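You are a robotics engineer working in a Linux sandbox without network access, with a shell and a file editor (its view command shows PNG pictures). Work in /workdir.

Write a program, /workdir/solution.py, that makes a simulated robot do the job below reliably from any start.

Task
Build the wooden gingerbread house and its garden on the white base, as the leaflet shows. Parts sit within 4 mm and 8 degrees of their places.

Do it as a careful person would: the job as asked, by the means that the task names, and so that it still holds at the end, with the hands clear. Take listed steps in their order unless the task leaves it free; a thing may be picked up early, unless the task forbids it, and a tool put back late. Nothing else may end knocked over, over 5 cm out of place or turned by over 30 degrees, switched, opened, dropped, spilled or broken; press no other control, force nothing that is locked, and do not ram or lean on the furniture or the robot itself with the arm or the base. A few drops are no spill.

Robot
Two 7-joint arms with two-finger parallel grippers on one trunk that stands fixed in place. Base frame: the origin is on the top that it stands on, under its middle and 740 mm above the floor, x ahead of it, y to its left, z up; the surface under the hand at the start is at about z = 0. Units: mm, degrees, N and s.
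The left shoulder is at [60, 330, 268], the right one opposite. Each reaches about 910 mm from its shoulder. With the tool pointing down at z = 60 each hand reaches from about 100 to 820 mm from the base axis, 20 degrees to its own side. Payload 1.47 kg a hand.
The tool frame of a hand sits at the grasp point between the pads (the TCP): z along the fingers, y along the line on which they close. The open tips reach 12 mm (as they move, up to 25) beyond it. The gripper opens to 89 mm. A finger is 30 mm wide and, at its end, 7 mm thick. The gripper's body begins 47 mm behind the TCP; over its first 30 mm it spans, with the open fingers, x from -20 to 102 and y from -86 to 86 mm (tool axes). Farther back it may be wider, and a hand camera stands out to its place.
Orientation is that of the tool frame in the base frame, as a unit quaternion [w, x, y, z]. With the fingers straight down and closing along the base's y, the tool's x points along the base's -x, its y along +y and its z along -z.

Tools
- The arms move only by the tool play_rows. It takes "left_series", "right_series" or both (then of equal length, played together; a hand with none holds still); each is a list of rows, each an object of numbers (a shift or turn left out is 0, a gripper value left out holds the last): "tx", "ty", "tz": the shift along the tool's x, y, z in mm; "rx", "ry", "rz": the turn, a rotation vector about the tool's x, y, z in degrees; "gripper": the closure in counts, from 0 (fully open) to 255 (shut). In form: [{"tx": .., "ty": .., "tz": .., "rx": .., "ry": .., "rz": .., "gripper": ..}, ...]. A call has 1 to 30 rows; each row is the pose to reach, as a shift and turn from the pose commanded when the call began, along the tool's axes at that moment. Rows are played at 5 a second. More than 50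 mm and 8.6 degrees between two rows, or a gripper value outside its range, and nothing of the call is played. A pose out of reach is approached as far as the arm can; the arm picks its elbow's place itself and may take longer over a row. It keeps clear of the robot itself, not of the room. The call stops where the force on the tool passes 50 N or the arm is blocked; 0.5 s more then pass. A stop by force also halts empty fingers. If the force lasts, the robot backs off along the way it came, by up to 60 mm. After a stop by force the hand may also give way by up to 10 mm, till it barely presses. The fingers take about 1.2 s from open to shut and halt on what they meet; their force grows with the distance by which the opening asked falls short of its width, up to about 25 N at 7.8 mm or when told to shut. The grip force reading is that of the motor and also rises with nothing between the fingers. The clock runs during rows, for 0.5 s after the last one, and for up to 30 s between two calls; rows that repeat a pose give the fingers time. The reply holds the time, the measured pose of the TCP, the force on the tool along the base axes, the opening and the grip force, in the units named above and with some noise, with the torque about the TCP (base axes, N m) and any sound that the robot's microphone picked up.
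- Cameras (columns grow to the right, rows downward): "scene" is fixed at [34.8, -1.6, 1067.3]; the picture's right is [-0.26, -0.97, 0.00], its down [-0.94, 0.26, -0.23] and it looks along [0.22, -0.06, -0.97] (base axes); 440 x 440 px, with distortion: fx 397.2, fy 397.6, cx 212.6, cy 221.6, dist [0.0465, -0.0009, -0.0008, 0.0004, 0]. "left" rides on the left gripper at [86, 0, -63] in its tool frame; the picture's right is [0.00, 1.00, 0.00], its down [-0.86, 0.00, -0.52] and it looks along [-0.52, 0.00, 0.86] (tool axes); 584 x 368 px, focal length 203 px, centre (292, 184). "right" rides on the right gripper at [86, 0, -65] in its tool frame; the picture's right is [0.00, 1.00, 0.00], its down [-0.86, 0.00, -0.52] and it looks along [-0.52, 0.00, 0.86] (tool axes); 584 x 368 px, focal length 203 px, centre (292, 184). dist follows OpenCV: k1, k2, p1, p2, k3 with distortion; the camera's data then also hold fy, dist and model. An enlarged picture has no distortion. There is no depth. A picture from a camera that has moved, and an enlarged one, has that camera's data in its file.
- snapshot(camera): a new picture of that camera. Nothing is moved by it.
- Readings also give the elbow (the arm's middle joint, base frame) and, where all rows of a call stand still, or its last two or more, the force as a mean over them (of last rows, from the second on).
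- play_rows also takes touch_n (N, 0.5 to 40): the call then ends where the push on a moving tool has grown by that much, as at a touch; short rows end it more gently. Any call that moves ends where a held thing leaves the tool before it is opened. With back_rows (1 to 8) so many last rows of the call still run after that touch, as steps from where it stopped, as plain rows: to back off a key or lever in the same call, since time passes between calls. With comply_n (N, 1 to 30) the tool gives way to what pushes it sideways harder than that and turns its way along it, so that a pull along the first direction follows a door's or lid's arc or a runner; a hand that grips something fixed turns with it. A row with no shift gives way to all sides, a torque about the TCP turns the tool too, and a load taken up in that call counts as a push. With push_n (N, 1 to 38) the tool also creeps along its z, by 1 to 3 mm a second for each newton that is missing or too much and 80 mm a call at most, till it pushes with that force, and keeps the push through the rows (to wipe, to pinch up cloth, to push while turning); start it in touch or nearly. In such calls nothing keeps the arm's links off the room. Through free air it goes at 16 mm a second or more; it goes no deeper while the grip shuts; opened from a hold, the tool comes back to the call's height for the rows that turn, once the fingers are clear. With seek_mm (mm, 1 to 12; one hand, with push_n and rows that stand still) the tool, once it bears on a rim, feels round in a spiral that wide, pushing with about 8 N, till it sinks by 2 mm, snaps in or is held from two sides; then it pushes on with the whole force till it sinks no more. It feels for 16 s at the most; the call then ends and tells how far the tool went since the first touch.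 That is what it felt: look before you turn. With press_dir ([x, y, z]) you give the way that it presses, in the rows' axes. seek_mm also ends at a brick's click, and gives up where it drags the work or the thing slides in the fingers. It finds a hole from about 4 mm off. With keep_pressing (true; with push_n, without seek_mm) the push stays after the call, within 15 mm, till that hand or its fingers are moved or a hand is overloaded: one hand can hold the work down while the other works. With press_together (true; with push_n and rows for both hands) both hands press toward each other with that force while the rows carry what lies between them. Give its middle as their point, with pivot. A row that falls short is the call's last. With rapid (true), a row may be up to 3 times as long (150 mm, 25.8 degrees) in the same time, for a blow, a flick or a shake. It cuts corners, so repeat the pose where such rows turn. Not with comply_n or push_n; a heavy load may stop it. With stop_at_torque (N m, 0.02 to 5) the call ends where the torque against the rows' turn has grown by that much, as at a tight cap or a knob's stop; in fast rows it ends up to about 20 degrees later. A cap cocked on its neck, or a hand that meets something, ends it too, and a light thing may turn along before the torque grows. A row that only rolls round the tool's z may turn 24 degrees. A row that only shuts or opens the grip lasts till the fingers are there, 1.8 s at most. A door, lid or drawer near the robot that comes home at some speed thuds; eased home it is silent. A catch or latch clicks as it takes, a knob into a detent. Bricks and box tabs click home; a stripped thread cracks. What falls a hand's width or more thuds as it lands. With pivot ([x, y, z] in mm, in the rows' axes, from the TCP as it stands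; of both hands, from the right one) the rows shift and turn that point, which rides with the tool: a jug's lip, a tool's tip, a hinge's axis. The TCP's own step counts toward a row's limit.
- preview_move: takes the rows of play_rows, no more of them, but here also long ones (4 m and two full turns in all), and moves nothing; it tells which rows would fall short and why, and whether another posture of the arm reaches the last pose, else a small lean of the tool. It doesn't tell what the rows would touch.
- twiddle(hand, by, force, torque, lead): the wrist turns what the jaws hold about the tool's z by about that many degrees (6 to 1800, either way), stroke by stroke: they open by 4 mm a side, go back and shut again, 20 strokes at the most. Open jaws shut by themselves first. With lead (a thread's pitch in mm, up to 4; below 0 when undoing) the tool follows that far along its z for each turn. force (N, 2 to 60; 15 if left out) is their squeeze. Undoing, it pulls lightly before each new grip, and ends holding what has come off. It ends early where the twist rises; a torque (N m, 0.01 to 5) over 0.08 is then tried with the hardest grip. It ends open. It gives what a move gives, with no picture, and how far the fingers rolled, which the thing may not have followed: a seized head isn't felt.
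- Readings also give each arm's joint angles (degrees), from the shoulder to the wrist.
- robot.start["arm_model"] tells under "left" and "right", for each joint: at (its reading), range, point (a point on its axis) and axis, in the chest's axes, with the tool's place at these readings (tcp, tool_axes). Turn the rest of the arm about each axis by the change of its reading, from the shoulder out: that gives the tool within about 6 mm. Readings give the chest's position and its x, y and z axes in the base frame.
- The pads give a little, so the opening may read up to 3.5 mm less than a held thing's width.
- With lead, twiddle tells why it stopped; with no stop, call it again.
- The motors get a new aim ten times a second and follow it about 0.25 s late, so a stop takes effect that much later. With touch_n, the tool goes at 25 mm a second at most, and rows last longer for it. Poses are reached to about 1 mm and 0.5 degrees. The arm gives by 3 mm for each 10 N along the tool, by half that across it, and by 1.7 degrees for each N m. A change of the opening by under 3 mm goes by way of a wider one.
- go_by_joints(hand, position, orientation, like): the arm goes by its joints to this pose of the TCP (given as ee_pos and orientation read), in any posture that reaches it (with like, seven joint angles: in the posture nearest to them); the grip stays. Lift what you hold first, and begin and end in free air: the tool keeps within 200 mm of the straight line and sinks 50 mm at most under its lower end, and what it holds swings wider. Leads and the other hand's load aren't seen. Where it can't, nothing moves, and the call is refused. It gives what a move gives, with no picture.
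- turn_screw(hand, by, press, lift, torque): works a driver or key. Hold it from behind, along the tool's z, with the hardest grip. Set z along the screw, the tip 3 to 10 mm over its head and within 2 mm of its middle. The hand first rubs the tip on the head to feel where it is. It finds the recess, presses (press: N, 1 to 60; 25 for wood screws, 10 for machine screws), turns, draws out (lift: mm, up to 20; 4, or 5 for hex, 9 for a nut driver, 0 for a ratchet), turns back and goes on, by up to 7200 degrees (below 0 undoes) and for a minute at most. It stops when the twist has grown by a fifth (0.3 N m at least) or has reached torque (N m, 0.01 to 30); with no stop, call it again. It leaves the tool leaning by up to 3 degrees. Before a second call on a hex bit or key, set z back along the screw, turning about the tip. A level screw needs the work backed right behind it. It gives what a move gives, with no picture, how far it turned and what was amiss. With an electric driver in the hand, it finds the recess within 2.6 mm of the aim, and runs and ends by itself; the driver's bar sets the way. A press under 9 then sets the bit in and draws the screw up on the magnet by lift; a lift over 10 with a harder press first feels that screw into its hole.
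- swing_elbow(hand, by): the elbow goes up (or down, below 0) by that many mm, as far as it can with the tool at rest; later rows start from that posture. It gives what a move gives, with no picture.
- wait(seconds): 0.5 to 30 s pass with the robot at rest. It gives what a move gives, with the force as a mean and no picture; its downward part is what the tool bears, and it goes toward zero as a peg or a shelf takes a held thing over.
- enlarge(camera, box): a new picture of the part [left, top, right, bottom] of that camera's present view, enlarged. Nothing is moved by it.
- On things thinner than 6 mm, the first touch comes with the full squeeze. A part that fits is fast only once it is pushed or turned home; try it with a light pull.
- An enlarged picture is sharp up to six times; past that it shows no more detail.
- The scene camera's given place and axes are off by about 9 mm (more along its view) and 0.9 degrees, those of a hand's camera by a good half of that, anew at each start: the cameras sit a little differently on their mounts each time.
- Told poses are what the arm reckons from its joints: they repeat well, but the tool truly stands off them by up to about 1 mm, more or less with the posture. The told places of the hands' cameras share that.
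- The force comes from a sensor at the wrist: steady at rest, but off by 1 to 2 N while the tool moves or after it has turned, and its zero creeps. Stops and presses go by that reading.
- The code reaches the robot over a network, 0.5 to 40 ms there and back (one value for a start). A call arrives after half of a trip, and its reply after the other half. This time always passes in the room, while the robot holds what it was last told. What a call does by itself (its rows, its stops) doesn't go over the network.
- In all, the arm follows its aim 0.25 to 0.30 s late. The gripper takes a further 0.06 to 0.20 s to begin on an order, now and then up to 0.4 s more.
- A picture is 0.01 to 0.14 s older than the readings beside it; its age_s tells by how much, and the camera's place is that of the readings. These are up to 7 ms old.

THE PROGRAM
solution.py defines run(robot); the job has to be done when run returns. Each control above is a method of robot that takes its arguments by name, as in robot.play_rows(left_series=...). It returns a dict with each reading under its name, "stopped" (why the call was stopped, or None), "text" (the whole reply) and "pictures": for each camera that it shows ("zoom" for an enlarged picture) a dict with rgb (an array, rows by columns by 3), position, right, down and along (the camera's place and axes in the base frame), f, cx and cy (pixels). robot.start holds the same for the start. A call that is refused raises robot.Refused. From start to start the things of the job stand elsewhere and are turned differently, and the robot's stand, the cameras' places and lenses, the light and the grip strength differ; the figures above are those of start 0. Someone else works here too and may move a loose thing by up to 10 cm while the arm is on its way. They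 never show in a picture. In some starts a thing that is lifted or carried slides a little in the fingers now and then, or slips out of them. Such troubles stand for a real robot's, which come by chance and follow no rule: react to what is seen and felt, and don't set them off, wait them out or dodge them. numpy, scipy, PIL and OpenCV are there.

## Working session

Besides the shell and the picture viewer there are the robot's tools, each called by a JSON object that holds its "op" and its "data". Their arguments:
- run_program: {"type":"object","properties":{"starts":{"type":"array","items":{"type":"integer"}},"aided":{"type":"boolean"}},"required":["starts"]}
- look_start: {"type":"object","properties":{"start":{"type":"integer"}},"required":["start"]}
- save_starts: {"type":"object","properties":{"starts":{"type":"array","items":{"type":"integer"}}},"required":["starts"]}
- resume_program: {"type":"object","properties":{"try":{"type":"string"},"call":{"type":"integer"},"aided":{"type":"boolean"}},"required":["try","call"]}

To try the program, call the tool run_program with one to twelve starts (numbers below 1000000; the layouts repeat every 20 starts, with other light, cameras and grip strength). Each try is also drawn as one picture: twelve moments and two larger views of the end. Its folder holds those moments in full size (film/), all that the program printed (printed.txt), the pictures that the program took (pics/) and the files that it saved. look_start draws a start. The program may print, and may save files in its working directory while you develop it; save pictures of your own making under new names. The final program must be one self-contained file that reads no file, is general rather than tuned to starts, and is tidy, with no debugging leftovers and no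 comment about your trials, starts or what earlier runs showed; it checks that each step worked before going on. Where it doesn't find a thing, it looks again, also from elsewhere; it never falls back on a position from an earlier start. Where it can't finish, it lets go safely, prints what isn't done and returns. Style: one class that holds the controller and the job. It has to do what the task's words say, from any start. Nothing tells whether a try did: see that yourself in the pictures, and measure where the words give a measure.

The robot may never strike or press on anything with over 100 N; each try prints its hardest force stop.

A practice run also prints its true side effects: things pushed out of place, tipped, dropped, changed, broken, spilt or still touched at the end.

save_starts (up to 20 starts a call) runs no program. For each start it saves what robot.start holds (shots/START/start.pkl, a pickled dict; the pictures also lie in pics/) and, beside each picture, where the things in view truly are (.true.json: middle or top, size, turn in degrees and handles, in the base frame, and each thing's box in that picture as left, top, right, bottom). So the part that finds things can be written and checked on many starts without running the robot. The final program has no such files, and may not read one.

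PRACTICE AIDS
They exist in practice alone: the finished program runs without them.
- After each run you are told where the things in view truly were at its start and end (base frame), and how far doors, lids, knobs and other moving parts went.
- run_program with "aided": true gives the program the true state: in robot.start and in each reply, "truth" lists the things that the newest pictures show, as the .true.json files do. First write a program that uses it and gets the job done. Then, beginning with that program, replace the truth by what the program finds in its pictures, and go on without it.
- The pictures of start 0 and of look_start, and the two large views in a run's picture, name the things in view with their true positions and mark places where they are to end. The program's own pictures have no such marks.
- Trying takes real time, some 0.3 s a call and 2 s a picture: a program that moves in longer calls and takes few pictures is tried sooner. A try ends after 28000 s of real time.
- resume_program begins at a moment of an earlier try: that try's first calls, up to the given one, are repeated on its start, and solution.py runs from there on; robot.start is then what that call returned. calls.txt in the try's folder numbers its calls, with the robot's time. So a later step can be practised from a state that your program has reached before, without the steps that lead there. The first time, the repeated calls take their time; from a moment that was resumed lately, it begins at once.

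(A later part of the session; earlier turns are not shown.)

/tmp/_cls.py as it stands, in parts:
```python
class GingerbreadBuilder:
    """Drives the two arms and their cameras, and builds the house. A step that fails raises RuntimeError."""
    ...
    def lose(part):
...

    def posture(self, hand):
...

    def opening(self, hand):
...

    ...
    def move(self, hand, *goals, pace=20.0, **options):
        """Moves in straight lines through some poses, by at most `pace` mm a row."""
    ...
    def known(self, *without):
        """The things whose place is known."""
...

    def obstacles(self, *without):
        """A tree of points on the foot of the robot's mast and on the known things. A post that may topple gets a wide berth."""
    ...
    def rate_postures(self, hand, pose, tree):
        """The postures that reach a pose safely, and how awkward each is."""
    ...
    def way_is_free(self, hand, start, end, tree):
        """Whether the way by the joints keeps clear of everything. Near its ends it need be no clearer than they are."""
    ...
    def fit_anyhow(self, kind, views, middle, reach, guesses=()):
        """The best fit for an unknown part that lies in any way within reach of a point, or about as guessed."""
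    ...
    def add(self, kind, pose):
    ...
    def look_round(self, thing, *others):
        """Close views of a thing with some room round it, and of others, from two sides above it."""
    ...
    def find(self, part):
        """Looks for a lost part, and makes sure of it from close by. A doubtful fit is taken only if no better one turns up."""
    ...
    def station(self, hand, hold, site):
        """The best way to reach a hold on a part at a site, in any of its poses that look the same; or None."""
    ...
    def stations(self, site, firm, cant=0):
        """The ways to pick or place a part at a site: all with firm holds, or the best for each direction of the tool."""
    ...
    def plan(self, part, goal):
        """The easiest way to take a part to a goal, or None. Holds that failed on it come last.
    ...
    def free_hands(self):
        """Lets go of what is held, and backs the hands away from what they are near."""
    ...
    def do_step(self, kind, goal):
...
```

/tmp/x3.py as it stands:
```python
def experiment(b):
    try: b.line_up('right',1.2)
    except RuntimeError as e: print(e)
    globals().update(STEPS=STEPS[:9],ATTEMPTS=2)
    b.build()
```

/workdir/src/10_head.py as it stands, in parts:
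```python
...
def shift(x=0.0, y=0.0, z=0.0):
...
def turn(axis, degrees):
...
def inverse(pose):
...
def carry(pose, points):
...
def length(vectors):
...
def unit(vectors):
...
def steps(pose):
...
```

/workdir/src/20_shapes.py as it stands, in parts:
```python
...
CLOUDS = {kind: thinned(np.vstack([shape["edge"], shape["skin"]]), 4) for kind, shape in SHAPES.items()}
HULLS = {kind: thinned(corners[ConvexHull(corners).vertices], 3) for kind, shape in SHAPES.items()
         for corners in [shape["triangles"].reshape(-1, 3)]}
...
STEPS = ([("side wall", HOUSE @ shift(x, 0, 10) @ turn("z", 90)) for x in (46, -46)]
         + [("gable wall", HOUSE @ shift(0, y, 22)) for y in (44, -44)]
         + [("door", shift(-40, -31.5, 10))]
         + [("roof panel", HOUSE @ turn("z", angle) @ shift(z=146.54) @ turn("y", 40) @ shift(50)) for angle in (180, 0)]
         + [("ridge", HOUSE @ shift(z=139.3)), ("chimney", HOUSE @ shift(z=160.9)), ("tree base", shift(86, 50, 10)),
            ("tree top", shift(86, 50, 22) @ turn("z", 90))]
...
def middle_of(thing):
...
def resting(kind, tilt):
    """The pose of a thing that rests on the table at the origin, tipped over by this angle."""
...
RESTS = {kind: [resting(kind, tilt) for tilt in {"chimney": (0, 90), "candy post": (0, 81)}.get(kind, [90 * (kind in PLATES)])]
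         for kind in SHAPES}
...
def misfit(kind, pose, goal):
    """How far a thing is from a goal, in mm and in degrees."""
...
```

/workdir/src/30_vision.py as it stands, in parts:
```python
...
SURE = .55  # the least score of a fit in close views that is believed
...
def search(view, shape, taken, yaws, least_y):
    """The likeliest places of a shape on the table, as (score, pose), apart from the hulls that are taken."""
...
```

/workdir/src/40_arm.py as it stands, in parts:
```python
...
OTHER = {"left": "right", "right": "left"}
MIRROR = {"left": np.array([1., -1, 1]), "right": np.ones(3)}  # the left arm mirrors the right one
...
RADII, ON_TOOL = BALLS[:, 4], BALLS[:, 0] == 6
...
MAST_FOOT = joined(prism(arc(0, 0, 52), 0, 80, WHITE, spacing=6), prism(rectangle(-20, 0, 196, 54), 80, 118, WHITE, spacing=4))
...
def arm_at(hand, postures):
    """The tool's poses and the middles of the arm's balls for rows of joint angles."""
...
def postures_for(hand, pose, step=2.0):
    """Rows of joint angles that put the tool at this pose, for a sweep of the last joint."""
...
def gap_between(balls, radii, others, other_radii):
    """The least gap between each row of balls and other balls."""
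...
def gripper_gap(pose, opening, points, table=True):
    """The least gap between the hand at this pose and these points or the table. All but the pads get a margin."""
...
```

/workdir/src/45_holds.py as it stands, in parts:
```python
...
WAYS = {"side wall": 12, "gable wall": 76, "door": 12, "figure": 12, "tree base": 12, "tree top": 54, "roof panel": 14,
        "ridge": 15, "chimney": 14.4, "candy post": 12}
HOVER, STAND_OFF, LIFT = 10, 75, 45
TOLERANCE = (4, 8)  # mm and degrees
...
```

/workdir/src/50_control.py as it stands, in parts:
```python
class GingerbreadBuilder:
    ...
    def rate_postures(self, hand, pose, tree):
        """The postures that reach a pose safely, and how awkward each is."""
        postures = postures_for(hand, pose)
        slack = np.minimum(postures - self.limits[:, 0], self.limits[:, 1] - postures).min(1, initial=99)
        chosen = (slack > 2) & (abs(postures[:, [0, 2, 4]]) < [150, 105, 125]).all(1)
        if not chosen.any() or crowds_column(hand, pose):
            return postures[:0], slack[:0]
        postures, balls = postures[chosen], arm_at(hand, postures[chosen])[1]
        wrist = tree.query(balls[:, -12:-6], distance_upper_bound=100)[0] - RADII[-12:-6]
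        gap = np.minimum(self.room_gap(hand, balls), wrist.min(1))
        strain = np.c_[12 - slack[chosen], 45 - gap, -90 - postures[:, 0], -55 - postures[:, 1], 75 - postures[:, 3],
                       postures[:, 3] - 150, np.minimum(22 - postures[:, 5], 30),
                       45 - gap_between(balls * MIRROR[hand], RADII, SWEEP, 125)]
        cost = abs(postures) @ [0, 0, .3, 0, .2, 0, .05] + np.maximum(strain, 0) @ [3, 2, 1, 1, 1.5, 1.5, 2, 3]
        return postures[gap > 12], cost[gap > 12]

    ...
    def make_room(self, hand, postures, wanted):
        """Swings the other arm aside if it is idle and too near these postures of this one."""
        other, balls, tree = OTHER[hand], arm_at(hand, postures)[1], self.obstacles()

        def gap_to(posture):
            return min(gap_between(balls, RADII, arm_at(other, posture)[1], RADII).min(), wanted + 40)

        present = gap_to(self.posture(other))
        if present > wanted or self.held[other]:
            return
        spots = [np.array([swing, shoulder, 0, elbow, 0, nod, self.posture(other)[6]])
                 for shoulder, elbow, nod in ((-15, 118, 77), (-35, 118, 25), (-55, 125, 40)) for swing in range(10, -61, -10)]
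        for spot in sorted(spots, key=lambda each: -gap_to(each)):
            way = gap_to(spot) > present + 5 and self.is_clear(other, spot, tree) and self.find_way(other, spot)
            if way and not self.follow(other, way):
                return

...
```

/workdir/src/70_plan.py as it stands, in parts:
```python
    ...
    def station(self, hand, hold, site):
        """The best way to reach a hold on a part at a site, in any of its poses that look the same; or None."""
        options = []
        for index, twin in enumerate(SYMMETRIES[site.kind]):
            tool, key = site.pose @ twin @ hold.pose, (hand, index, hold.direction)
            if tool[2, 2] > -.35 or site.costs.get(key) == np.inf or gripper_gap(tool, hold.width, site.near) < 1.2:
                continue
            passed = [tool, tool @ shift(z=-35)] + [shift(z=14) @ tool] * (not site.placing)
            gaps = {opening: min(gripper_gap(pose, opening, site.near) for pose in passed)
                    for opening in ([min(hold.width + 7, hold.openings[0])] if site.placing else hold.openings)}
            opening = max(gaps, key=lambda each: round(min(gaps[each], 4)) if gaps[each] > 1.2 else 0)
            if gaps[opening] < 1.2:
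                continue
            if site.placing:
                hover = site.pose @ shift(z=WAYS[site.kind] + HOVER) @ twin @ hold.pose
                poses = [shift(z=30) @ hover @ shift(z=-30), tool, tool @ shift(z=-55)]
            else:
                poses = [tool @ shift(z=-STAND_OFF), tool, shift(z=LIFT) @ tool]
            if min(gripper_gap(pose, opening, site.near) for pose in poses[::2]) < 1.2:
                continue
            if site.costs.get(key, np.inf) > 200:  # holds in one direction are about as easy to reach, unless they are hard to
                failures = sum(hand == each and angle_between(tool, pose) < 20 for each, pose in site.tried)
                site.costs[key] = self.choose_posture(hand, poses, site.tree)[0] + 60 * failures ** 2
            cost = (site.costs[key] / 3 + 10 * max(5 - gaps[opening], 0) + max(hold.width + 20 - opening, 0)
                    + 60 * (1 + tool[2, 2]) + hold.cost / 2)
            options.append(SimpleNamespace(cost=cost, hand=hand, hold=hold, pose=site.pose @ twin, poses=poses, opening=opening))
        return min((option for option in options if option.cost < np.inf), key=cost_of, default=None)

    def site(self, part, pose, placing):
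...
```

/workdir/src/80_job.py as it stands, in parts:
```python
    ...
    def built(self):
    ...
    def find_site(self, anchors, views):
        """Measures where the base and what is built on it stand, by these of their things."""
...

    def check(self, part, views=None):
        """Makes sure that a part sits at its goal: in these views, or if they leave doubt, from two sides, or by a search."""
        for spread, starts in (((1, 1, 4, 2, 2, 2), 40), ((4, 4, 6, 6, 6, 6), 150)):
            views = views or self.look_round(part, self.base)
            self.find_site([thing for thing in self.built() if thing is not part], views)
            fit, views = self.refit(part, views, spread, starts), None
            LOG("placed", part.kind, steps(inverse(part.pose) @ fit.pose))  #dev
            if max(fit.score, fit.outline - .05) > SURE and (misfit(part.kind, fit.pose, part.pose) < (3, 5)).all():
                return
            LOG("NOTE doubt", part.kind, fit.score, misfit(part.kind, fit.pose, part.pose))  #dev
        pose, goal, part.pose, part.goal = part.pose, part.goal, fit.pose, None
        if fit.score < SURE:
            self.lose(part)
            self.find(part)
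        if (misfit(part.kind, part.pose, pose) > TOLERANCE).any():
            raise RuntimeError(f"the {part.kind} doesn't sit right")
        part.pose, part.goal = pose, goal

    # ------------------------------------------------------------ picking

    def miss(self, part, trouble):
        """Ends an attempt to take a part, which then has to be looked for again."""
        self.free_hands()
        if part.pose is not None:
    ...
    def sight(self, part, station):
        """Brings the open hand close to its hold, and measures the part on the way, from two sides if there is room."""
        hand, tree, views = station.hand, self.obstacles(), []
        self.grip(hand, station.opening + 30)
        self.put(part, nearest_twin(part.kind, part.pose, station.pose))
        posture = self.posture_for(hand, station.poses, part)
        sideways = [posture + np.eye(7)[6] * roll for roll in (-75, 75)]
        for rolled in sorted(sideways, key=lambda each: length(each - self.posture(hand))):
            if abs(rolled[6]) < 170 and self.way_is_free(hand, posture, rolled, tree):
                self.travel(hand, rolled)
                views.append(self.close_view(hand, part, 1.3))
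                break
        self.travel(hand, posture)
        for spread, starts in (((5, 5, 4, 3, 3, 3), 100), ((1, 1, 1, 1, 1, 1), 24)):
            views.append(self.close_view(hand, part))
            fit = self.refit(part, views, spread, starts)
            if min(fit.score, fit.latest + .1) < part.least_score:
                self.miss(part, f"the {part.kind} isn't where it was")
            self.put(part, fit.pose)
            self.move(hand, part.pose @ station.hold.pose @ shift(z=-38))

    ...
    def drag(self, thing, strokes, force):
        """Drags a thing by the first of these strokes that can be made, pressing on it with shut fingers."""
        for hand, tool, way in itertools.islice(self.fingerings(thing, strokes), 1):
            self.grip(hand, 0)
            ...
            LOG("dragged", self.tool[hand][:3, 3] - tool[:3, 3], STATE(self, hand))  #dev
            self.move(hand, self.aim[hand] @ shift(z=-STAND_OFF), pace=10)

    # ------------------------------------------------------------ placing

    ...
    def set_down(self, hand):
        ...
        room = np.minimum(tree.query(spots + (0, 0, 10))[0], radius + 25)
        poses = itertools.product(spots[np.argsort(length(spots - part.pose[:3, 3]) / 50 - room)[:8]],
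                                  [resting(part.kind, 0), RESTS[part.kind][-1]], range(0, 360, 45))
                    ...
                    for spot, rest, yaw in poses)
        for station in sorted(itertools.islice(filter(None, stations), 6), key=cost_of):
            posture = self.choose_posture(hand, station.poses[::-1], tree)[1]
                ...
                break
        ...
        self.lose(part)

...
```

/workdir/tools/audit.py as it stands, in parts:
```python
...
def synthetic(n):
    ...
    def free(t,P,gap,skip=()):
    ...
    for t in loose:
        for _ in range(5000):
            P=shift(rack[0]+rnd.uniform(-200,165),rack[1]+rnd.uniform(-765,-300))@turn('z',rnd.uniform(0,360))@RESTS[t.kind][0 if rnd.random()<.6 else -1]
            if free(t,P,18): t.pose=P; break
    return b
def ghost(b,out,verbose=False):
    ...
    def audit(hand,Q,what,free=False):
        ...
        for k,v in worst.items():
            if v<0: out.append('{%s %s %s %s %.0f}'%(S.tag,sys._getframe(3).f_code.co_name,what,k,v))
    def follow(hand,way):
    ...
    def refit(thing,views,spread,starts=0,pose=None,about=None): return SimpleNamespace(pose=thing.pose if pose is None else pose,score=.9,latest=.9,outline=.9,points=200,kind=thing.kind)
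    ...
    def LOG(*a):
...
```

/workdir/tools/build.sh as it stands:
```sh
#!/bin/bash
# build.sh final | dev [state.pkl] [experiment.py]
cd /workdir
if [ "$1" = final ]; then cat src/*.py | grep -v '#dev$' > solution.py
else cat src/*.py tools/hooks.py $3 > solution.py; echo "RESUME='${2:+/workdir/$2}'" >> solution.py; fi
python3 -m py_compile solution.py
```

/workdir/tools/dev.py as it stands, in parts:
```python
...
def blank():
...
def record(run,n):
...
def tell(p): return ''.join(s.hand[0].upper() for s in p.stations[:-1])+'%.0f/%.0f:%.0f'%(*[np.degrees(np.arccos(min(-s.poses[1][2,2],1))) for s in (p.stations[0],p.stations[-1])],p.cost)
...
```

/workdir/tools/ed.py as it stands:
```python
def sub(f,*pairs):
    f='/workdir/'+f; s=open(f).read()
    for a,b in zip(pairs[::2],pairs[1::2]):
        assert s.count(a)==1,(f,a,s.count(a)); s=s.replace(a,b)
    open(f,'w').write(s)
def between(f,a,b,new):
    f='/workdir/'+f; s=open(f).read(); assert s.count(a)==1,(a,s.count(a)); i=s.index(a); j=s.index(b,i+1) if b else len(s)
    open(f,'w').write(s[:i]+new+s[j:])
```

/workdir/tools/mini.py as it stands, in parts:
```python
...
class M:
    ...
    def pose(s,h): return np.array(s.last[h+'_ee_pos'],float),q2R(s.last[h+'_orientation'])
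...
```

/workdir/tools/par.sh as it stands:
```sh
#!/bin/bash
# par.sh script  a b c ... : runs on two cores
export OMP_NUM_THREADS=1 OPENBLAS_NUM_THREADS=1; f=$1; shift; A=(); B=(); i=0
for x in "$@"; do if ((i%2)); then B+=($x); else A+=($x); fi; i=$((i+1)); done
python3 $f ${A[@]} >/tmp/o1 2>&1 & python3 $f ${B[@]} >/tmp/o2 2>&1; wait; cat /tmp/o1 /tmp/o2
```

View /workdir/v/a.png

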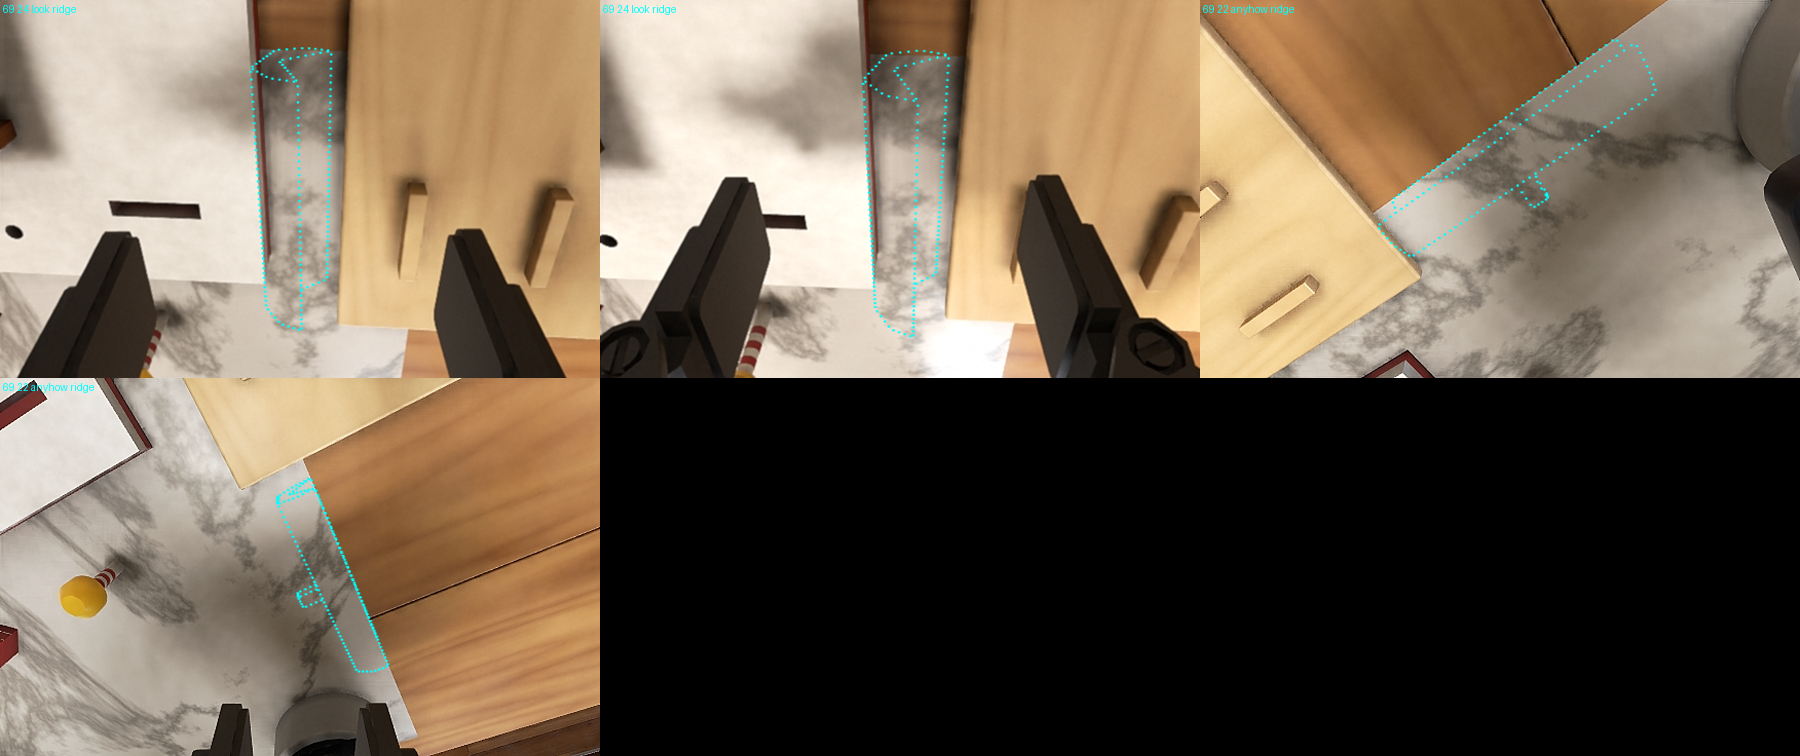

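```bash
cd /workdir; grep -n "^def tumble" -A48 src/30_vision.py; cat > /tmp/r1.py <<'E'
exec(open('/workdir/tools/dev.py').read())
run='041_start169'
for n,mid,reach in ((11,(382,172,79),(150,150,79)),(11,(382,172,150),(50,50,35)),(10,(382,172,150),(50,50,35)),(10,(382,172,140),(60,60,40))):
    k=record(run,n); b=blank()
    for q,P in k.things:
        if q!='ridge': b.add(q,P)
    t=time.time(); f=b.fit_anyhow('ridge',k.views,np.array(mid,float),reach); print(n,'%.2f'%f.score,middle_of(f),f.pose[2,:3],'%.0fs'%(time.time()-t))
E
python3 /tmp/r1.py
```

```text
297:def tumble(kind, views, taken, middle, reach, count=12):
298-    """The likeliest poses of a part that may lie anyhow within reach of a point, apart from the hulls that are taken.
299-
300-    Random poses are bred to cover much of the part's paint and little else, and to run along the pictures' edges.
301-    """
302-    shape, random = moved(SHAPES[kind], shift(*-MIDDLES[kind])), np.random.default_rng(0)
303-    radius = length(shape["edge"]).max()
304-    skin, outward, paints = (some(shape[key], 100) for key in ("skin", "outward", "paint"))
305-    edge, along, sides, sort = (some(shape[key], 200) for key in ("edge", "along", "sides", "sort"))
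306-    paints, layers = np.unique(paints, return_inverse=True)
307-    clues = [clues_in(view, paints, taken, radius * view.focal / project(view, middle)[1]) for view in views]
308-
309-    def rate(poses, view, gain, edges):
310-        lens = np.float32(np.c_[np.eye(3, 2) * view.focal, np.r_[view.centre + 1.5, 1]] @ inverse(view.pose)[:3] @ poses)
311-        eyes = np.einsum("nij,ni->nj", poses[:, :3, :3], view.pose[:3, 3] - poses[:, :3, 3])
312-
313-        def pixels(points):
314-            x, y, depth = lens.transpose(1, 0, 2) @ np.float32(np.c_[points, np.ones(len(points))].T)
315-            return (x + 1j * y) * (1 / depth)
316-
317-        def at(picture, places):
318-            return picture[np.clip(places.imag, 0, view.size[1] + 1).astype(int),
319-                           np.clip(places.real, 0, view.size[0] + 1).astype(int)]
320-
321-        def facing(points, normals):
322-            return np.float32(eyes) @ np.float32(normals.T) - np.sum(points * normals, 1, np.float32)
323-
324-        places, front = pixels(edge), facing(edge, sides[:, 0]) > 0
325-        tangents = pixels(edge + along) - places + 1e-6
326-        shown = np.where(sort == ICING, front, (front != (facing(edge, sides[:, 1]) > 0)) & (sort != CONCAVE))
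327-        support = (at(edges, places) * tangents.conj() ** 2).real / abs(tangents) - .25 * abs(tangents)
328-        covered = at(gain, pixels(skin))[:, np.arange(len(skin)), layers] * np.maximum(facing(skin, outward), 0)
329-        return covered.mean(1) / length(eyes) + 1.5 * np.mean(support * shown, 1) * lens[:, 2, 3] / view.focal
330-
331-    poses = np.tile(np.eye(4), (12000, 1, 1))
332-    poses[:, :3, :3] = Rotation.from_quat(random.normal(size=(len(poses), 4))).as_matrix()
333-    poses[:, :3, 3] = middle + random.uniform(-1, 1, (len(poses), 3)) * reach
334-    for rounds, stride, kept in ((1, .3, 3000), (12, .2, 1000), (30, .12, 400), (60, .06, 150), (60, .03, 150)):
335-        maps, scores = [], np.full(len(poses), -np.inf)
336-        for view, (gain, edges) in zip(views, clues):
337-            blur = max(.3 * stride * radius * view.focal / project(view, middle)[1], 1)
338-            edges = (cv2.GaussianBlur(edges.real, (0, 0), blur) + 1j * cv2.GaussianBlur(edges.imag, (0, 0), blur)) * 1.3 * blur
339-            edges = np.complex64(edges / np.maximum(abs(edges), 1))
340-            maps.append((view, np.pad(gain, [(1, 1), (1, 1), (0, 0)]), np.pad(edges, 1)))
341-        for _ in range(rounds):
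342-            change, trial = random.normal(size=(len(poses), 6)) * stride * random.random((len(poses), 6)), poses.copy()
343-            trial[:, :3, :3] = poses[:, :3, :3] @ Rotation.from_rotvec(2 * change[:, 3:]).as_matrix()
344-            trial[:, :3, 3] = np.clip(poses[:, :3, 3] + radius * change[:, :3], middle - reach, middle + reach)
345-            trial[:, 2, 3] = np.maximum(trial[:, 2, 3], -4 - (trial[:, 2, :3] @ edge.T).min(1))
11 0.72 [441.12 183.35  50.63] [1.   0.03 0.1 ] 3s
11 0.85 [383.07 182.91 139.55] [ 0.99 -0.   -0.16] 2s
10 0.93 [382.93 203.46 150.65] [-0.64 -0.    0.77] 8s
10 0.93 [382.93 203.46 150.65] [-0.64 -0.    0.77] 10s
```

```bash
cd /workdir && python3 - <<'E'
import sys; sys.path.insert(0,'tools')
from ed import *
between('src/80_job.py','    def check(self','    # ------------------------------------------------------------ picking','''    def check(self, part, views=None):
        """Makes sure that a part sits at its goal: in these views, or if they leave doubt, from two sides, or by a search."""
        for views, spread, starts in ((views, (1, 1, 4, 2, 2, 2), 40), (None, (4, 4, 6, 6, 6, 6), 150)):
            views = views or self.look_round(part, self.base)
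            self.find_site([thing for thing in self.built() if thing is not part], views)
            fit = self.refit(part, views, spread, starts)
            LOG("placed", part.kind, steps(inverse(part.pose) @ fit.pose))  #dev
            if max(fit.score, fit.outline - .05) > SURE and (misfit(part.kind, fit.pose, part.pose) < (3, 5)).all():
                return
            LOG("NOTE doubt", part.kind, fit.score, misfit(part.kind, fit.pose, part.pose))  #dev
        pose, goal, part.goal = part.pose, part.goal, None
        self.lose(part)
        if fit.score < SURE:
            fit = self.fit_anyhow(part.kind, views, part.last_place, (50, 50, 40), [fit.pose])
        if fit.score < SURE:
            self.find(part)
        else:
            part.pose = fit.pose
        if (misfit(part.kind, part.pose, pose) > TOLERANCE).any():
            raise RuntimeError(f"the {part.kind} doesn't sit right")
        part.pose, part.goal = pose, goal

''')
sub('tools/audit.py','''        for _ in range(5000):
            P=shift(rack[0]+rnd.uniform(-200,165),rack[1]+rnd.uniform(-765,-300))@turn('z',rnd.uniform(0,360))@RESTS[t.kind][0 if rnd.random()<.6 else -1]
            if free(t,P,18): t.pose=P; break
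''','''        tree=cKDTree(np.vstack([MAST_FOOT['edge']]+[carry(o.pose,CLOUDS[o.kind]) for o in b.known()])[:,:2])
        for i in range(50000):
            P=shift(rack[0]+rnd.uniform(-200,165),rack[1]+rnd.uniform(-765-i/100,-300))@turn('z',rnd.uniform(0,360))@RESTS[t.kind][0 if rnd.random()<.6 else -1]
            c=carry(P,CLOUDS[t.kind][::5])[:,:2]
            if tree.query(c,distance_upper_bound=20)[0].min()>18 and min(length(c-(60,y)).min() for y in(330,-330))>110: t.pose=P; break
''')
E
grep -n "^SURE" src/*.py; cat > /tmp/a2.py <<'E'
exec(open('/workdir/tools/audit.py').read().split("if __name__")[0])
for s in range(20):
    b=synthetic(s); out=[]
    for t in b.things:
        if t.kind in('roof panel','ridge','chimney','candy post','base') and carry(t.pose,HULLS[t.kind])[:,2].min()<5:
            c=carry(t.pose,CLOUDS[t.kind])[:,:2]
            out.append('%s %d/%d'%(t.kind[:2],cKDTree(np.vstack([carry(o.pose,CLOUDS[o.kind]) for o in b.known(t)])[:,:2]).query(c)[0].min(),min(length(c-(60,y)).min() for y in(330,-330))))
    print(s,*out)
E
python3 /tmp/a2.py; (nohup tools/par.sh tools/audit.py $(seq 20 79) > /tmp/audit1.txt 2>&1 &) ; sleep 420; cat /tmp/o1 /tmp/o2
```

```text
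src/30_vision.py:6:SURE = .55  # the least score of a fit in close views that is believed
0 ba 35/183 ro 0/74 ch 43/282 ca 5/207 ca 0/438
1 ba 13/188 ro 0/375 ri 0/123 ca 0/389 ca 5/278
2 ba 15/76 ro 0/136 ri 1/297 ca 0/186
3 ba 25/251 ro 0/97 ca 18/461
4 ba 24/228 ro 0/127 ro 0/319 ri 0/390 ch 7/124 ca 24/476 ca 24/451
5 ba 21/211 ro 6/126 ca 4/400 ca 26/324
6 ba 27/250 ro 0/106 ri 0/399 ch 29/238 ca 43/278
7 ba 21/240 ri 0/333 ch 13/226 ca 25/160
8 ba 22/157 ch 12/453 ca 0/450
9 ba 15/208 ro 0/147 ch 13/114 ca 37/287 ca 15/173
10 ba 16/178 ro 15/368 ri 0/407 ch 13/309 ca 37/107
11 ba 20/236 ca 0/142 ca 14/235
12 ba 24/246 ri 1/163 ch 19/417 ca 45/207 ca 13/132
13 ba 17/163 ri 9/220 ch 5/118 ca 6/180
14 ba 26/192 ro 0/145 ri 12/177 ch 32/369 ca 13/526
15 ba 28/221 ca 45/245 ca 31/97
16 ba 23/168 ro 0/96 ch 12/256
17 ba 23/183 ri 20/254 ca 28/216
18 ba 0/222 ch 6/449 ca 0/356 ca 17/116
19 ba 32/247 ri 0/406 ca 40/143
20 DRAG <chimney: himney can't be taken as it lies> chimRL533 legs 77 109s
22  legs 69 38s
24 candRL566 legs 72 78s
26  legs 74 55s
28 candLR555 legs 70 55s
30 {candy  place line hand -2} legs 62 58s
21 {roof p free_hands line hand -5} {roof p arrives leg hand -5} legs 81 58s
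Traceback (most recent call last):
  File "/workdir/tools/audit.py", line 70, in <module>
    try: b.free_hands(); b.do_step(k,G); break
         ~~~~~~~~~~~~^^
  File "/tmp/_cls.py", line 904, in free_hands
    self.move(hand, self.aim[hand] @ shift(z=-130 if self.held[OTHER[hand]] else -STAND_OFF), pace=10)
    ~~~~~~~~~^^^^^^^^^^^^^^^^^^^^^^^^^^^^^^^^^^^^^^^^^^^^^^^^^^^^^^^^^^^^^^^^^^^^^^^^^^^^^^^^^^^^^^^^^
  File "/tmp/_cls.py", line 99, in move
    return self.play(hand, poses[1:], **options)
           ~~~~~~~~~^^^^^^^^^^^^^^^^^^^^^^^^^^^^
  File "/workdir/tools/audit.py", line 48, in play
    q=postures_for(hand,P,.5); Q.append(q[length(q-Q[-1]).argmin()])
                                          ~~~~~~~~~~~~~~~~~~~~~~^^
ValueError: attempt to get argmin of an empty sequence
```

```bash
cd /workdir && pkill -f audit.py; python3 - <<'E'
import sys; sys.path.insert(0,'tools')
from ed import *
sub('src/70_plan.py',
'''            passed = [tool, tool @ shift(z=-35)] + [shift(z=14) @ tool] * (not site.placing)
            gaps = {opening: min(gripper_gap(pose, opening, site.near) for pose in passed)
''','''            hover = (shift(*site.pose[:3, 2] * (WAYS[site.kind] + HOVER)) if site.placing else shift(z=14)) @ tool
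            gaps = {opening: min(gripper_gap(pose, opening, site.near) for pose in (tool, tool @ shift(z=-35), hover))
''',
'''                hover = site.pose @ shift(z=WAYS[site.kind] + HOVER) @ twin @ hold.pose
''','')
sub('src/80_job.py',
'''        self.move(hand, self.aim[hand] @ shift(z=-STAND_OFF), pace=10)
        self.lose(part)
''','''        self.back_off(hand, STAND_OFF)
        self.lose(part)

    def back_off(self, hand, distance):
        """Withdraws an empty hand along its own axis, or more nearly upward if there is more room that way."""
        points, aim = self.obstacles().data, self.aim[hand]
        ways = [[shift(*unit((0, 0, rise) - aim[:3, 2]) * each) @ aim for each in np.linspace(15, distance, 5)]
                for rise in (0, 1, 9)]
        way = max(ways, key=lambda poses: min(1, *(gripper_gap(pose, self.opening(hand), points) for pose in poses)))
        self.move(hand, way[-1], pace=5, touch_n=10)
''',
'''                self.move(hand, self.aim[hand] @ shift(z=-130 if self.held[OTHER[hand]] else -STAND_OFF), pace=10)
''','''                self.back_off(hand, 130 if self.held[OTHER[hand]] else STAND_OFF)
''',
'''            self.move(hand, self.aim[hand] @ shift(z=-STAND_OFF), pace=10)
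''','''            self.back_off(hand, STAND_OFF)
''')
sub('tools/audit.py','''            q=postures_for(hand,P,.5); Q.append(q[length(q-Q[-1]).argmin()])
''','''            q=postures_for(hand,P,.5)
            if not len(q): out.append('{unreachable %s}'%sys._getframe(2).f_code.co_name); break
            Q.append(q[length(q-Q[-1]).argmin()])
''')
E
sed -n '/def back_off/,/def steps_left/p' src/80_job.py
```

```text
    def back_off(self, hand, distance):
        """Withdraws an empty hand along its own axis, or more nearly upward if there is more room that way."""
        points, aim = self.obstacles().data, self.aim[hand]
        ways = [[shift(*unit((0, 0, rise) - aim[:3, 2]) * each) @ aim for each in np.linspace(15, distance, 5)]
                for rise in (0, 1, 9)]
        way = max(ways, key=lambda poses: min(1, *(gripper_gap(pose, self.opening(hand), points) for pose in poses)))
        self.move(hand, way[-1], pace=5, touch_n=10)

    def free_hands(self):
        """Lets go of what is held, and backs the hands away from what they are near."""
        for hand in sorted(HANDS, key=lambda each: bool(self.held[each])):
            if self.held[hand]:
                self.set_down(hand)
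            if (self.obstacles().query(carry(self.tool[hand], BALLS[ON_TOOL, 1:4]))[0] - RADII[ON_TOOL]).min() < 18:
                self.back_off(hand, 130 if self.held[OTHER[hand]] else STAND_OFF)
            if self.opening(hand) < 2:
                self.grip(hand, 60)

    # ------------------------------------------------------------ the job

    def steps_left(self):
```

```bash
cd /workdir && python3 - <<'E'
import sys; sys.path.insert(0,'tools')
from ed import *
sub('src/80_job.py','self.move(hand, way[-1], pace=5, touch_n=10)','self.move(hand, way[-1], pace=10)')
E
(nohup tools/par.sh tools/audit.py 30 21 $(seq 31 70) 23 25 27 29 > /tmp/audit1.txt 2>&1 &) ; tools/build.sh dev runs/040_start169/state442.pkl /tmp/x3.py
```

```text
(no output)
```

{"op": "resume_program", "data": {"try": "040_start169", "call": 442}}

```text
start 169: the program ran to its end; ended at 805 s after 122 calls; force stops 0; side effects: none; picture: runs/042_start169/film.png
truly, at the start (base frame, mm): snow base middle [355.0, 130.0, 11.0], turned -90.0 degrees; side wall middle [323.0, 454.0, 54.0], turned -89.0 degrees; side wall middle [255.0, 454.0, 54.0], turned -89.0 degrees; gable wall middle [459.0, 456.0, 72.0], turned -89.0 degrees; gable wall middle [391.0, 455.0, 72.0], turned -89.0 degrees; roof panel middle [180.0, -149.0, 19.0], turned -21.0 degrees; roof panel middle [425.0, -92.0, 33.0], turned -90.0 degrees; icing ridge middle [400.0, -185.0, 29.0], turned -90.0 degrees; chimney middle [183.0, -275.0, 11.0], turned 58.0 degrees; toy door middle [257.0, 317.0, 42.0], turned -89.0 degrees; tree base middle [393.0, 318.0, 43.0], turned -89.0 degrees; tree top middle [461.0, 319.0, 51.0], turned -89.0 degrees; cookie figure middle [325.0, 318.0, 50.0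], turned -89.0 degrees; candy post middle [207.0, 70.0, 30.0], turned 100.0 degrees; candy post middle [244.0, -316.0, 30.0], turned 104.0 degrees; gingerbread house leaflet middle [627.0, 144.0, 133.0], turned -91.0 degrees
truly, at the end (base frame, mm): snow base middle [356.0, 131.0, 11.0], turned -90.0 degrees; side wall middle [380.0, 217.0, 54.0], turned -180.0 degrees; side wall middle [381.0, 125.0, 54.0], turned -180.0 degrees; gable wall middle [337.0, 170.0, 84.0], turned -90.0 degrees; gable wall middle [425.0, 171.0, 84.0], turned 90.0 degrees; roof panel middle [382.0, 124.0, 124.0], turned 90.0 degrees; roof panel middle [381.0, 217.0, 124.0], turned -90.0 degrees; icing ridge middle [383.0, 170.0, 158.0], turned -90.0 degrees; chimney middle [383.0, 171.0, 177.0], turned 0.0 degrees; toy door middle [324.0, 171.0, 42.0], turned 90.0 degrees; tree base middle [393.0, 318.0, 43.0], turned -89.0 degrees; tree top middle [461.0, 319.0, 51.0], turned -89.0 degrees; cookie figure middle [325.0, 318.0, 50.0], turned -89.0 degrees; candy post middle [207.0, 70.0, 30.0], turned 100.0 degrees; candy post middle [244.0, -316.0, 30.0], turned 104.0 degrees; roof board middle [355.0, -160.0, 11.0], turned -90.0 degrees
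the ridge isn't where it was
Trouble: the ridge doesn't sit right
The house and its garden are built.
```

```bash
cd /workdir; tools/brief.sh 042; cat /tmp/o1 /tmp/o2
```

```text
042_start169 <461 doubt ridge 0.15 [1.64 3.64]> <469 doubt ridge 0.25 [9.42 5.82]> <469 ridge doesn't sit right> 469:ridgL f0.82(201,184,16|1.0) 518:chimR <564 end, real 265 s>
30  legs 64 80s
31 {candy  travel leg hand -1} legs 71 79s
33  legs 69 76s
35  legs 76 69s
21  legs 81 73s
32  legs 72 85s
34 candLR454 legs 61 65s
36  legs 75 68s
```

```bash
cd /workdir; sleep 570; cat /tmp/o1 /tmp/o2 | grep -v "^[0-9]*  legs"; cat /tmp/o1 /tmp/o2 | wc -l
```

```text
31 {candy  travel leg hand -1} legs 71 79s
34 candLR454 legs 61 65s
44 chimRL549 candLR478 legs 80 117s
48 <candy post: ere is no free way for right arm> candR318 FAILED@[ 176. -530.    8.] legs 71 78s
52 candRL481 legs 69 83s
24
```

```bash
cd /workdir && cat > /tmp/a3.py <<'E'
exec(open('/workdir/tools/audit.py').read().split("if __name__")[0])
n=int(sys.argv[1]); b=synthetic(n); out=[]; S=ghost(b,out)
def LOG(*a):
    if a[0]=='=====' and 'post' in a[1]: print(*a)
for k,G in STEPS[:-1]:
    if 'post' in k and S.tag!='v':
        b.pick=lambda *a,p=GingerbreadBuilder.pick:p(b,*a); S=ghost(b,out,True); S.tag='v'
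        print([(t.kind,middle_of(t).round().tolist()) for t in b.things if t.goal is None])
    for i in range(3):
        try: b.free_hands(); b.do_step(k,G); break
        except RuntimeError as e: print(e,b.barred,[bool(x) for x in b.held.values()],b.posture('right'),b.posture('left'))
    if out: print(out); out.clear()
E
OMP_NUM_THREADS=1 python3 /tmp/a3.py 48 | cut -c1-260;
```

```text
[('base', [279.0, -78.0, 11.0]), ('figure', [333.0, 122.0, 50.0]), ('candy post', [225.0, -369.0, 40.0]), ('candy post', [176.0, -530.0, 8.0]), ('rack', [362.0, 209.0, 11.0]), ('tray', [355.0, -360.0, 11.0])]
===== candy post right 92.58930249654755 [  4.03   0.    63.54 178.46   0.   -23.49]
   left [ 51.  11.  -2. 100.   1.  69.  60.] [409. -68. 249.]
   left [ 10. -15.   0. 118.   0.  77.  60.] [456. 260. 316.]
   right [-10. -40.   1. 163.  -2.  72. -83.] [ 248. -369.  146.]
   right [-10. -40.   1. 163.  -2.  72.  -8.] [ 248. -369.  146.]
   right [ 66. -25.  -9. 135. -14.  78. -50.] [274. -92. 256.]
   right [ 91. -17. -13. 128. -18.  75. -64.] [197.  17. 265.]
   right [ 92. -10. -16. 140. -21.  56. -60.] [197.  17. 155.]
===== candy post right 207.46173506996018 [ 15.62   0.    60.43 178.46   0.   -23.49]
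there is no free way for the right arm {'left': [], 'right': [array([149.79,  80.08,  70.67, 145.92, -30.95,  73.85, -29.  ])]} [False, False] [121.6  -20.5  -38.78 129.13 -26.96  75.9  -55.  ] [ 10. -15.   0. 118.   0.  77.  60.]
===== candy post right 247.70928199301895 [ 15.62   0.    60.43 178.46   0.   -23.49]
there is no free way for the right arm {'left': [], 'right': [array([149.79,  80.08,  70.67, 145.92, -30.95,  73.85, -29.  ]), array([148.02,  85.59,  71.07, 145.38, -35.08,  76.84, -25.  ])]} [False, False] [121.6  -20.5  -38.78 129.13 -26.96  75.9  -55.  ] [
===== candy post right 318.00627334483397 [ 16.78   0.    64.78 178.46   0.   -23.49]
there is no free way for the right arm {'left': [], 'right': [array([149.79,  80.08,  70.67, 145.92, -30.95,  73.85, -29.  ]), array([148.02,  85.59,  71.07, 145.38, -35.08,  76.84, -25.  ]), array([147.93,  85.75,  71.57, 144.8 , -34.78,  77.6 , -25.  ])]} [F
```

```bash
cd /workdir; cat /tmp/o1 /tmp/o2 | grep -v "^[0-9]*  legs"; cat /tmp/o1 /tmp/o2 | wc -l; cat > /tmp/a4.py <<'E'
exec(open('/workdir/tools/audit.py').read().split("if __name__")[0])
b=synthetic(48); out=[]; S=ghost(b,out)
for k,G in STEPS[:-2]:
    t=[t for t in b.things if t.kind==k and t.goal is None][0]; t.pose=b.base.pose@G; t.goal=G
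part=[t for t in b.things if t.kind=='candy post' and t.goal is None][0]
p=b.plan(part,b.base.pose@STEPS[-2][1]); print(tell(p),part.pose[:3,2],b.right_limit)
for P in p.stations[0].poses:
    Q,c=b.rate_postures('right',P,b.obstacles(part)); print(P[:3,3],P[:3,2],P[:3,0],len(Q))
    for i in np.argsort(c)[::max(len(c)//5,1)]: print('   ',Q[i].round(),c[i].round())
E
OMP_NUM_THREADS=1 python3 /tmp/a4.py
```

```text
31 {candy  travel leg hand -1} legs 71 79s
53 <tree top: ere is no free way for right arm> {tree t set_down leg load -2} {tree t travel leg load -2} legs 81 156s
55 candRL516 legs 84 192s
34 candLR454 legs 61 65s
44 chimRL549 candLR478 legs 80 117s
48 <candy post: ere is no free way for right arm> candR318 FAILED@[ 176. -530.    8.] legs 71 78s
52 candRL481 legs 69 83s
58 chimRL501 {candy  travel leg hand -1} legs 76 163s
33
R66/15:208 [-0.95 -0.27  0.16] -641.0
[  83.45 -557.08   59.19] [ 0.88  0.25 -0.41] [0.39 0.11 0.91] 48
    [ 150.   80.   71.  146.  -31.   74. -104.] 43.0
    [141. 108.  72. 143. -49.  92. -86.] 52.0
    [-42.  97. -84. 136.  70. 153. 148.] 57.0
    [-104.   19.  -18.  144.   42.   83. -172.] 73.0
    [136. -79. 101. 138.  68. 137. 156.] 85.0
    [ 139. -108.   94.  135.   70.  163.  142.] 123.0
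[ 149.29 -538.09   28.69] [ 0.88  0.25 -0.41] [0.39 0.11 0.91] 18
    [141. 105.  61. 151. -57.  80. -86.] 69.0
    [147.  94.  61. 152. -50.  71. -92.] 70.0
    [-30.  80. -74. 147.  80. 137. 162.] 80.0
    [-36.  61. -69. 148.  75. 119. 166.] 87.0
    [-44.  47. -63. 149.  70. 106. 170.] 96.0
    [-128.   20.   16.  153.   46.   67. -170.] 120.0
[ 149.29 -538.09   73.69] [ 0.88  0.25 -0.41] [0.39 0.11 0.91] 32
    [141. 104.  68. 154. -51.  82. -82.] 41.0
    [147.  85.  70. 156. -38.  68. -94.] 43.0
    [-26.  92. -85. 147.  75. 153. 158.] 48.0
    [-29.  68. -81. 149.  72. 132. 166.] 56.0
    [-31.  56. -79. 150.  69. 121. 170.] 67.0
    [148. -50. 102. 151.  67. 115. 172.] 81.0
```

```bash
cd /workdir && pkill -f audit.py; python3 - <<'E'
import sys; sys.path.insert(0,'tools')
from ed import *
sub('src/70_plan.py','for pose in poses[::2]) < 1.2:','for pose in poses[::2]) < 4.5:')
sub('src/50_control.py','''        strain = np.c_[12 - slack[chosen], 45 - gap, -90 - postures[:, 0], -55 - postures[:, 1], 75 - postures[:, 3],
                       postures[:, 3] - 150, np.minimum(22 - postures[:, 5], 30),
''','''        strain = np.c_[12 - slack[chosen], 45 - gap, -90 - postures[:, 0], -55 - postures[:, 1], postures[:, 1] - 55,
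                       75 - postures[:, 3], postures[:, 3] - 150, np.minimum(22 - postures[:, 5], 30),
''','[3, 2, 1, 1, 1.5, 1.5, 2, 3]','[3, 2, 1, 1, 4, 1.5, 1.5, 2, 3]')
E
cat > /tmp/a3.py <<'E'
exec(open('/workdir/tools/audit.py').read().split("if __name__")[0])
n=int(sys.argv[1]); b=synthetic(n); out=[]; S=ghost(b,out); K=sys.argv[2]
def LOG(*a):
    if a[0]=='=====' and K in a[1]: print(*a)
for k,G in STEPS:
    if K in k and S.tag!='v':
        b.pick=lambda *a,p=GingerbreadBuilder.pick:p(b,*a); S=ghost(b,out,True); S.tag='v'
        print([(t.kind,middle_of(t).round().tolist()) for t in b.things if t.goal is None],steps(b.base.pose))
    if K not in k and S.tag=='v': break
    for i in range(3):
        try: b.free_hands(); b.do_step(k,G); break
        except RuntimeError as e: print(e,b.barred,[bool(x) for x in b.held.values()],b.posture('right'),b.posture('left'))
    if out: print(out); out.clear()
E
export OMP_NUM_THREADS=1; (python3 tools/audit.py 31 58 48 > /tmp/o3 2>&1 &); python3 /tmp/a3.py 53 "tree top" | cut -c1-300; sleep 150; cat /tmp/o3
```

```text
[('base', [268.0, -61.0, 11.0]), ('tree top', [412.0, 115.0, 51.0]), ('figure', [276.0, 110.0, 50.0]), ('candy post', [331.0, -559.0, 8.0]), ('candy post', [365.0, -192.0, 30.0]), ('leaflet', [550.0, -92.0, 131.0]), ('rack', [307.0, 196.0, 11.0]), ('tray', [305.0, -360.0, 11.0])] [ 268.12  -60.6    
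===== tree top right 68.34660181446816 [  0.     0.    82.88 180.     0.     0.  ]
   right [51. 22.  1. 99. -1. 60. 35.] [412. 115. 168.]
   right [ 51.  22.   1.  99.  -1.  60. -40.] [412. 115. 168.]
there is no free way for the right arm {'left': [], 'right': [array([ 59.64, -46.07,   1.  , 154.24,   0.76,  71.83, -30.  ])]} [True, False] [ 50.3   18.15   1.63  88.72  -0.53  73.14 -40.  ] [  86.76    5.05  -12.41  127.89    1.48   47.18 -106.5 ]
   right [ 27. -10.  -4. 146.  -1.  44.  24.] [ 400. -184.  128.]
===== tree top right 89.06770546244607 [  6.     0.    87.61 180.     0.     0.  ]
   right [ 28. -13.  -5. 143.  -1.  50.  99.] [ 406. -184.  157.]
   right [ 28. -13.  -5. 143.  -1.  50.  24.] [ 406. -184.  157.]
   left [ 68.  -9.  -3. 110.   1.  79. -92.] [238. -65. 330.]
   left [  10.  -15.    0.  118.    0.   77. -106.] [456. 260. 316.]
   right [ 38. -25.  -5. 124.  -1.  81.  56.] [ 353. -142.  333.]
   right [ 60. -47.   0. 154.   0.  73. 150.] [ 182. -117.  234.]
['{v set_down leg load -2}', '{v travel leg load -2}']
31 {candy  travel leg hand -1} legs 71 105s
58 chimRL501 {candy  travel leg hand -1} legs 76 108s
```

```bash
cd /workdir && python3 - <<'E'
import sys; sys.path.insert(0,'tools')
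from ed import *
sub('src/50_control.py','''        """Swings the other arm aside if it is idle and too near these postures of this one."""
        other, balls, tree = OTHER[hand], arm_at(hand, postures)[1], self.obstacles()

        def gap_to(posture):
            return min(gap_between(balls, RADII, arm_at(other, posture)[1], RADII).min(), wanted + 40)
''','''        """Swings the other arm aside if it is idle, and too near these postures of this one or crossed with them."""
        other, (poses, balls), tree = OTHER[hand], arm_at(hand, postures), self.obstacles()

        def gap_to(posture):
            [pose], others = arm_at(other, posture)
            crossing = ((poses[:, 1, 3] - pose[1, 3]) * MIRROR[hand][1]).max()
            return min(gap_between(balls, RADII, others, RADII).min(), wanted + 40, wanted + 20 - crossing)
''')
between('src/80_job.py','''        poses = itertools.product(spots[''','''        for station in sorted(''','''        spots = spots[np.argsort(length(spots - part.pose[:3, 3]) / 50 - room)[:8]]
        poses = [shift(*spot) @ turn("z", yaw) @ rest
                 for spot in spots for rest in (resting(part.kind, 0), RESTS[part.kind][-1]) for yaw in range(0, 360, 45)]
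        poses.sort(key=lambda pose: -tree.query(carry(pose, CLOUDS[part.kind]))[0].min(initial=15))
        stations = (self.station(hand, hold, self.site(part, pose, placing=False)) for pose in poses)
''')
sub('tools/audit.py',"            if v<0: out.append(","            if v<0 and verbose: print('      !!',k,v,[round(gripper_gap(p,round(b.opening(hand),1),tree.data)) for p in P],b.opening(hand))\n            if v<0: out.append(")
E
export OMP_NUM_THREADS=1; tail -1 /tmp/o3; (python3 /tmp/a3.py 58 post > /tmp/o3 2>&1; python3 tools/audit.py 53 >> /tmp/o3) & python3 /tmp/a3.py 31 "post" | cut -c1-250; wait; cut -c1-250 /tmp/o3
```

```text
58 chimRL501 {candy  travel leg hand -1} legs 76 108s
[('base', [323.0, 8.0, 11.0]), ('figure', [331.0, 231.0, 50.0]), ('candy post', [172.0, -255.0, 30.0]), ('candy post', [274.0, -436.0, 8.0]), ('leaflet', [592.0, 15.0, 131.0]), ('rack', [364.0, 316.0, 11.0]), ('tray', [355.0, -260.0, 11.0])] [322.87 
===== candy post left 114.02834664016137 [  7.78   0.    61.98 173.87   0.   -46.59]
   right [ 10. -55.   0. 125.   0.  40.  60.] [ 398. -270.  656.]
   left [63. 32.  2. 93. 33. 63. -9.] [ 215. -241.  127.]
   left [63. 32.  2. 93. 33. 63. 66.] [ 215. -241.  127.]
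   left [62. 26.  4. 95.  0. 89.  4.] [243. -83. 150.]
===== candy post right 146.8634128023399 [ 15.62   0.    60.43 178.46   0.   -23.49]
   left [62. 27.  4. 89.  0. 93.  4.] [249. -94. 170.]
   left [ 62.  25.   4.  83.   0. 102.   4.] [249. -94. 230.]
   left [ 10. -15.   0. 118.   0.  77.   4.] [456. 260. 316.]
      !! hand -1.130906689242007 [10, 10, 10, 10, 10, 10, 10, 10, 10, 10, 10, 10, 10, 10, 10, 10, 10, 10, 10, 10, 10, 10, 10, 10, -2] 71.7
   right [ 11.  44. -20. 101.  -5. 101.  87.] [ 370. -423.   59.]
      !! hand -1.130906689242007 [-2, -1, -1, 0, 2, 3, 5, 7, 9, 10, 10, 10, 10, 10, 10, 10, 10, 10, 10, 10, 10, 10, 10, 10, 10] 71.7
   right [ 11.  44. -20. 101.  -5. 101. 162.] [ 370. -423.   59.]
   right [ 11.   0.   1. 128.   3.  84. 126.] [ 356. -254.  163.]
   right [ 41. -14.  -7. 146.  18.  48.  84.] [339. -86. 151.]
['{v travel leg hand -1}', '{v travel leg hand -1}']
[('base', [356.0, 36.0, 11.0]), ('figure', [336.0, 213.0, 50.0]), ('candy post', [186.0, -174.0, 30.0]), ('candy post', [253.0, -447.0, 8.0]), ('leaflet', [601.0, 30.0, 131.0]), ('rack', [362.0, 301.0, 11.0]), ('tray', [355.0, -262.0, 11.0])] [356.49
===== candy post left 65.03049890380218 [  4.03   0.    63.54 178.46   0.   -23.49]
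   left [ 70.  22.  -2. 103.  15.  64. -23.] [ 209. -177.  136.]
   left [ 70.  22.  -2. 103.  15.  64.  52.] [ 209. -177.  136.]
   left [ 58.   4. -13.  98.  14.  83.  68.] [360. -50. 312.]
   left [ 30.  -5.  -9. 117.  15.  71.  76.] [450. 120. 265.]
   left [ 35.   2. -14. 128.  19.  54.  70.] [450. 120. 155.]
===== candy post right 157.3912340253742 [ 15.62   0.    60.43 178.46   0.   -23.49]
      !! hand -1.1309066892419537 [10, 10, 10, 10, 10, 10, 10, 10, 10, 10, 10, 10, 10, 10, 10, 10, 10, 10, 10, 10, 10, 10, 10, 7, -2] 71.7
   right [  2.  47. -29.  99.   7. 105.  87.] [ 345. -474.   59.]
      !! hand -1.1309066892419537 [-2, -1, -1, 0, 2, 3, 5, 7, 9, 10, 10, 10, 10, 10, 10, 10, 10, 10, 10, 10, 10, 10, 10, 10, 10] 71.7
   right [  2.  47. -29.  99.   7. 105. 162.] [ 345. -474.   59.]
   left [-10. -15.   0. 118.   0.  77.  66.] [456. 400. 316.]
   right [ 19.  31. -24. 109.   2.  96. 122.] [ 380. -367.   93.]
   right [ 38.  27.   0.  66.  -3. 116.  40.] [441. -46. 312.]
   right [55. 29.  3. 70. -2. 96. -2.] [360. 130. 261.]
   right [56. 32.  2. 84. -2. 79. -2.] [360. 130. 151.]
['{v travel leg hand -1}', '{v travel leg hand -1}']
53  legs 73 109s
```

```bash
cd /workdir && python3 - <<'E'
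import sys; sys.path.insert(0,'tools')
from ed import *
sub('src/80_job.py','''            if abs(rolled[6]) < 170 and self.way_is_free(hand, posture, rolled, tree):
''','''            if (abs(rolled[6]) < 170 and gripper_gap(arm_at(hand, rolled)[0][0], self.opening(hand), tree.data) > 6
                    and self.way_is_free(hand, posture, rolled, tree)):
''')
E
pkill -f audit.py; timeout 560 tools/par.sh tools/audit.py 48 31 9 10 13 2 14 7 8 16; cat /tmp/o1 /tmp/o2 | wc -l
```

```text
48  legs 77 83s
9 chimRL536 legs 71 124s
13  legs 73 116s
14  legs 70 71s
8  legs 72 82s
31  legs 69 108s
10  legs 65 108s
2  legs 62 84s
7  legs 66 130s
16  legs 75 122s
10
```

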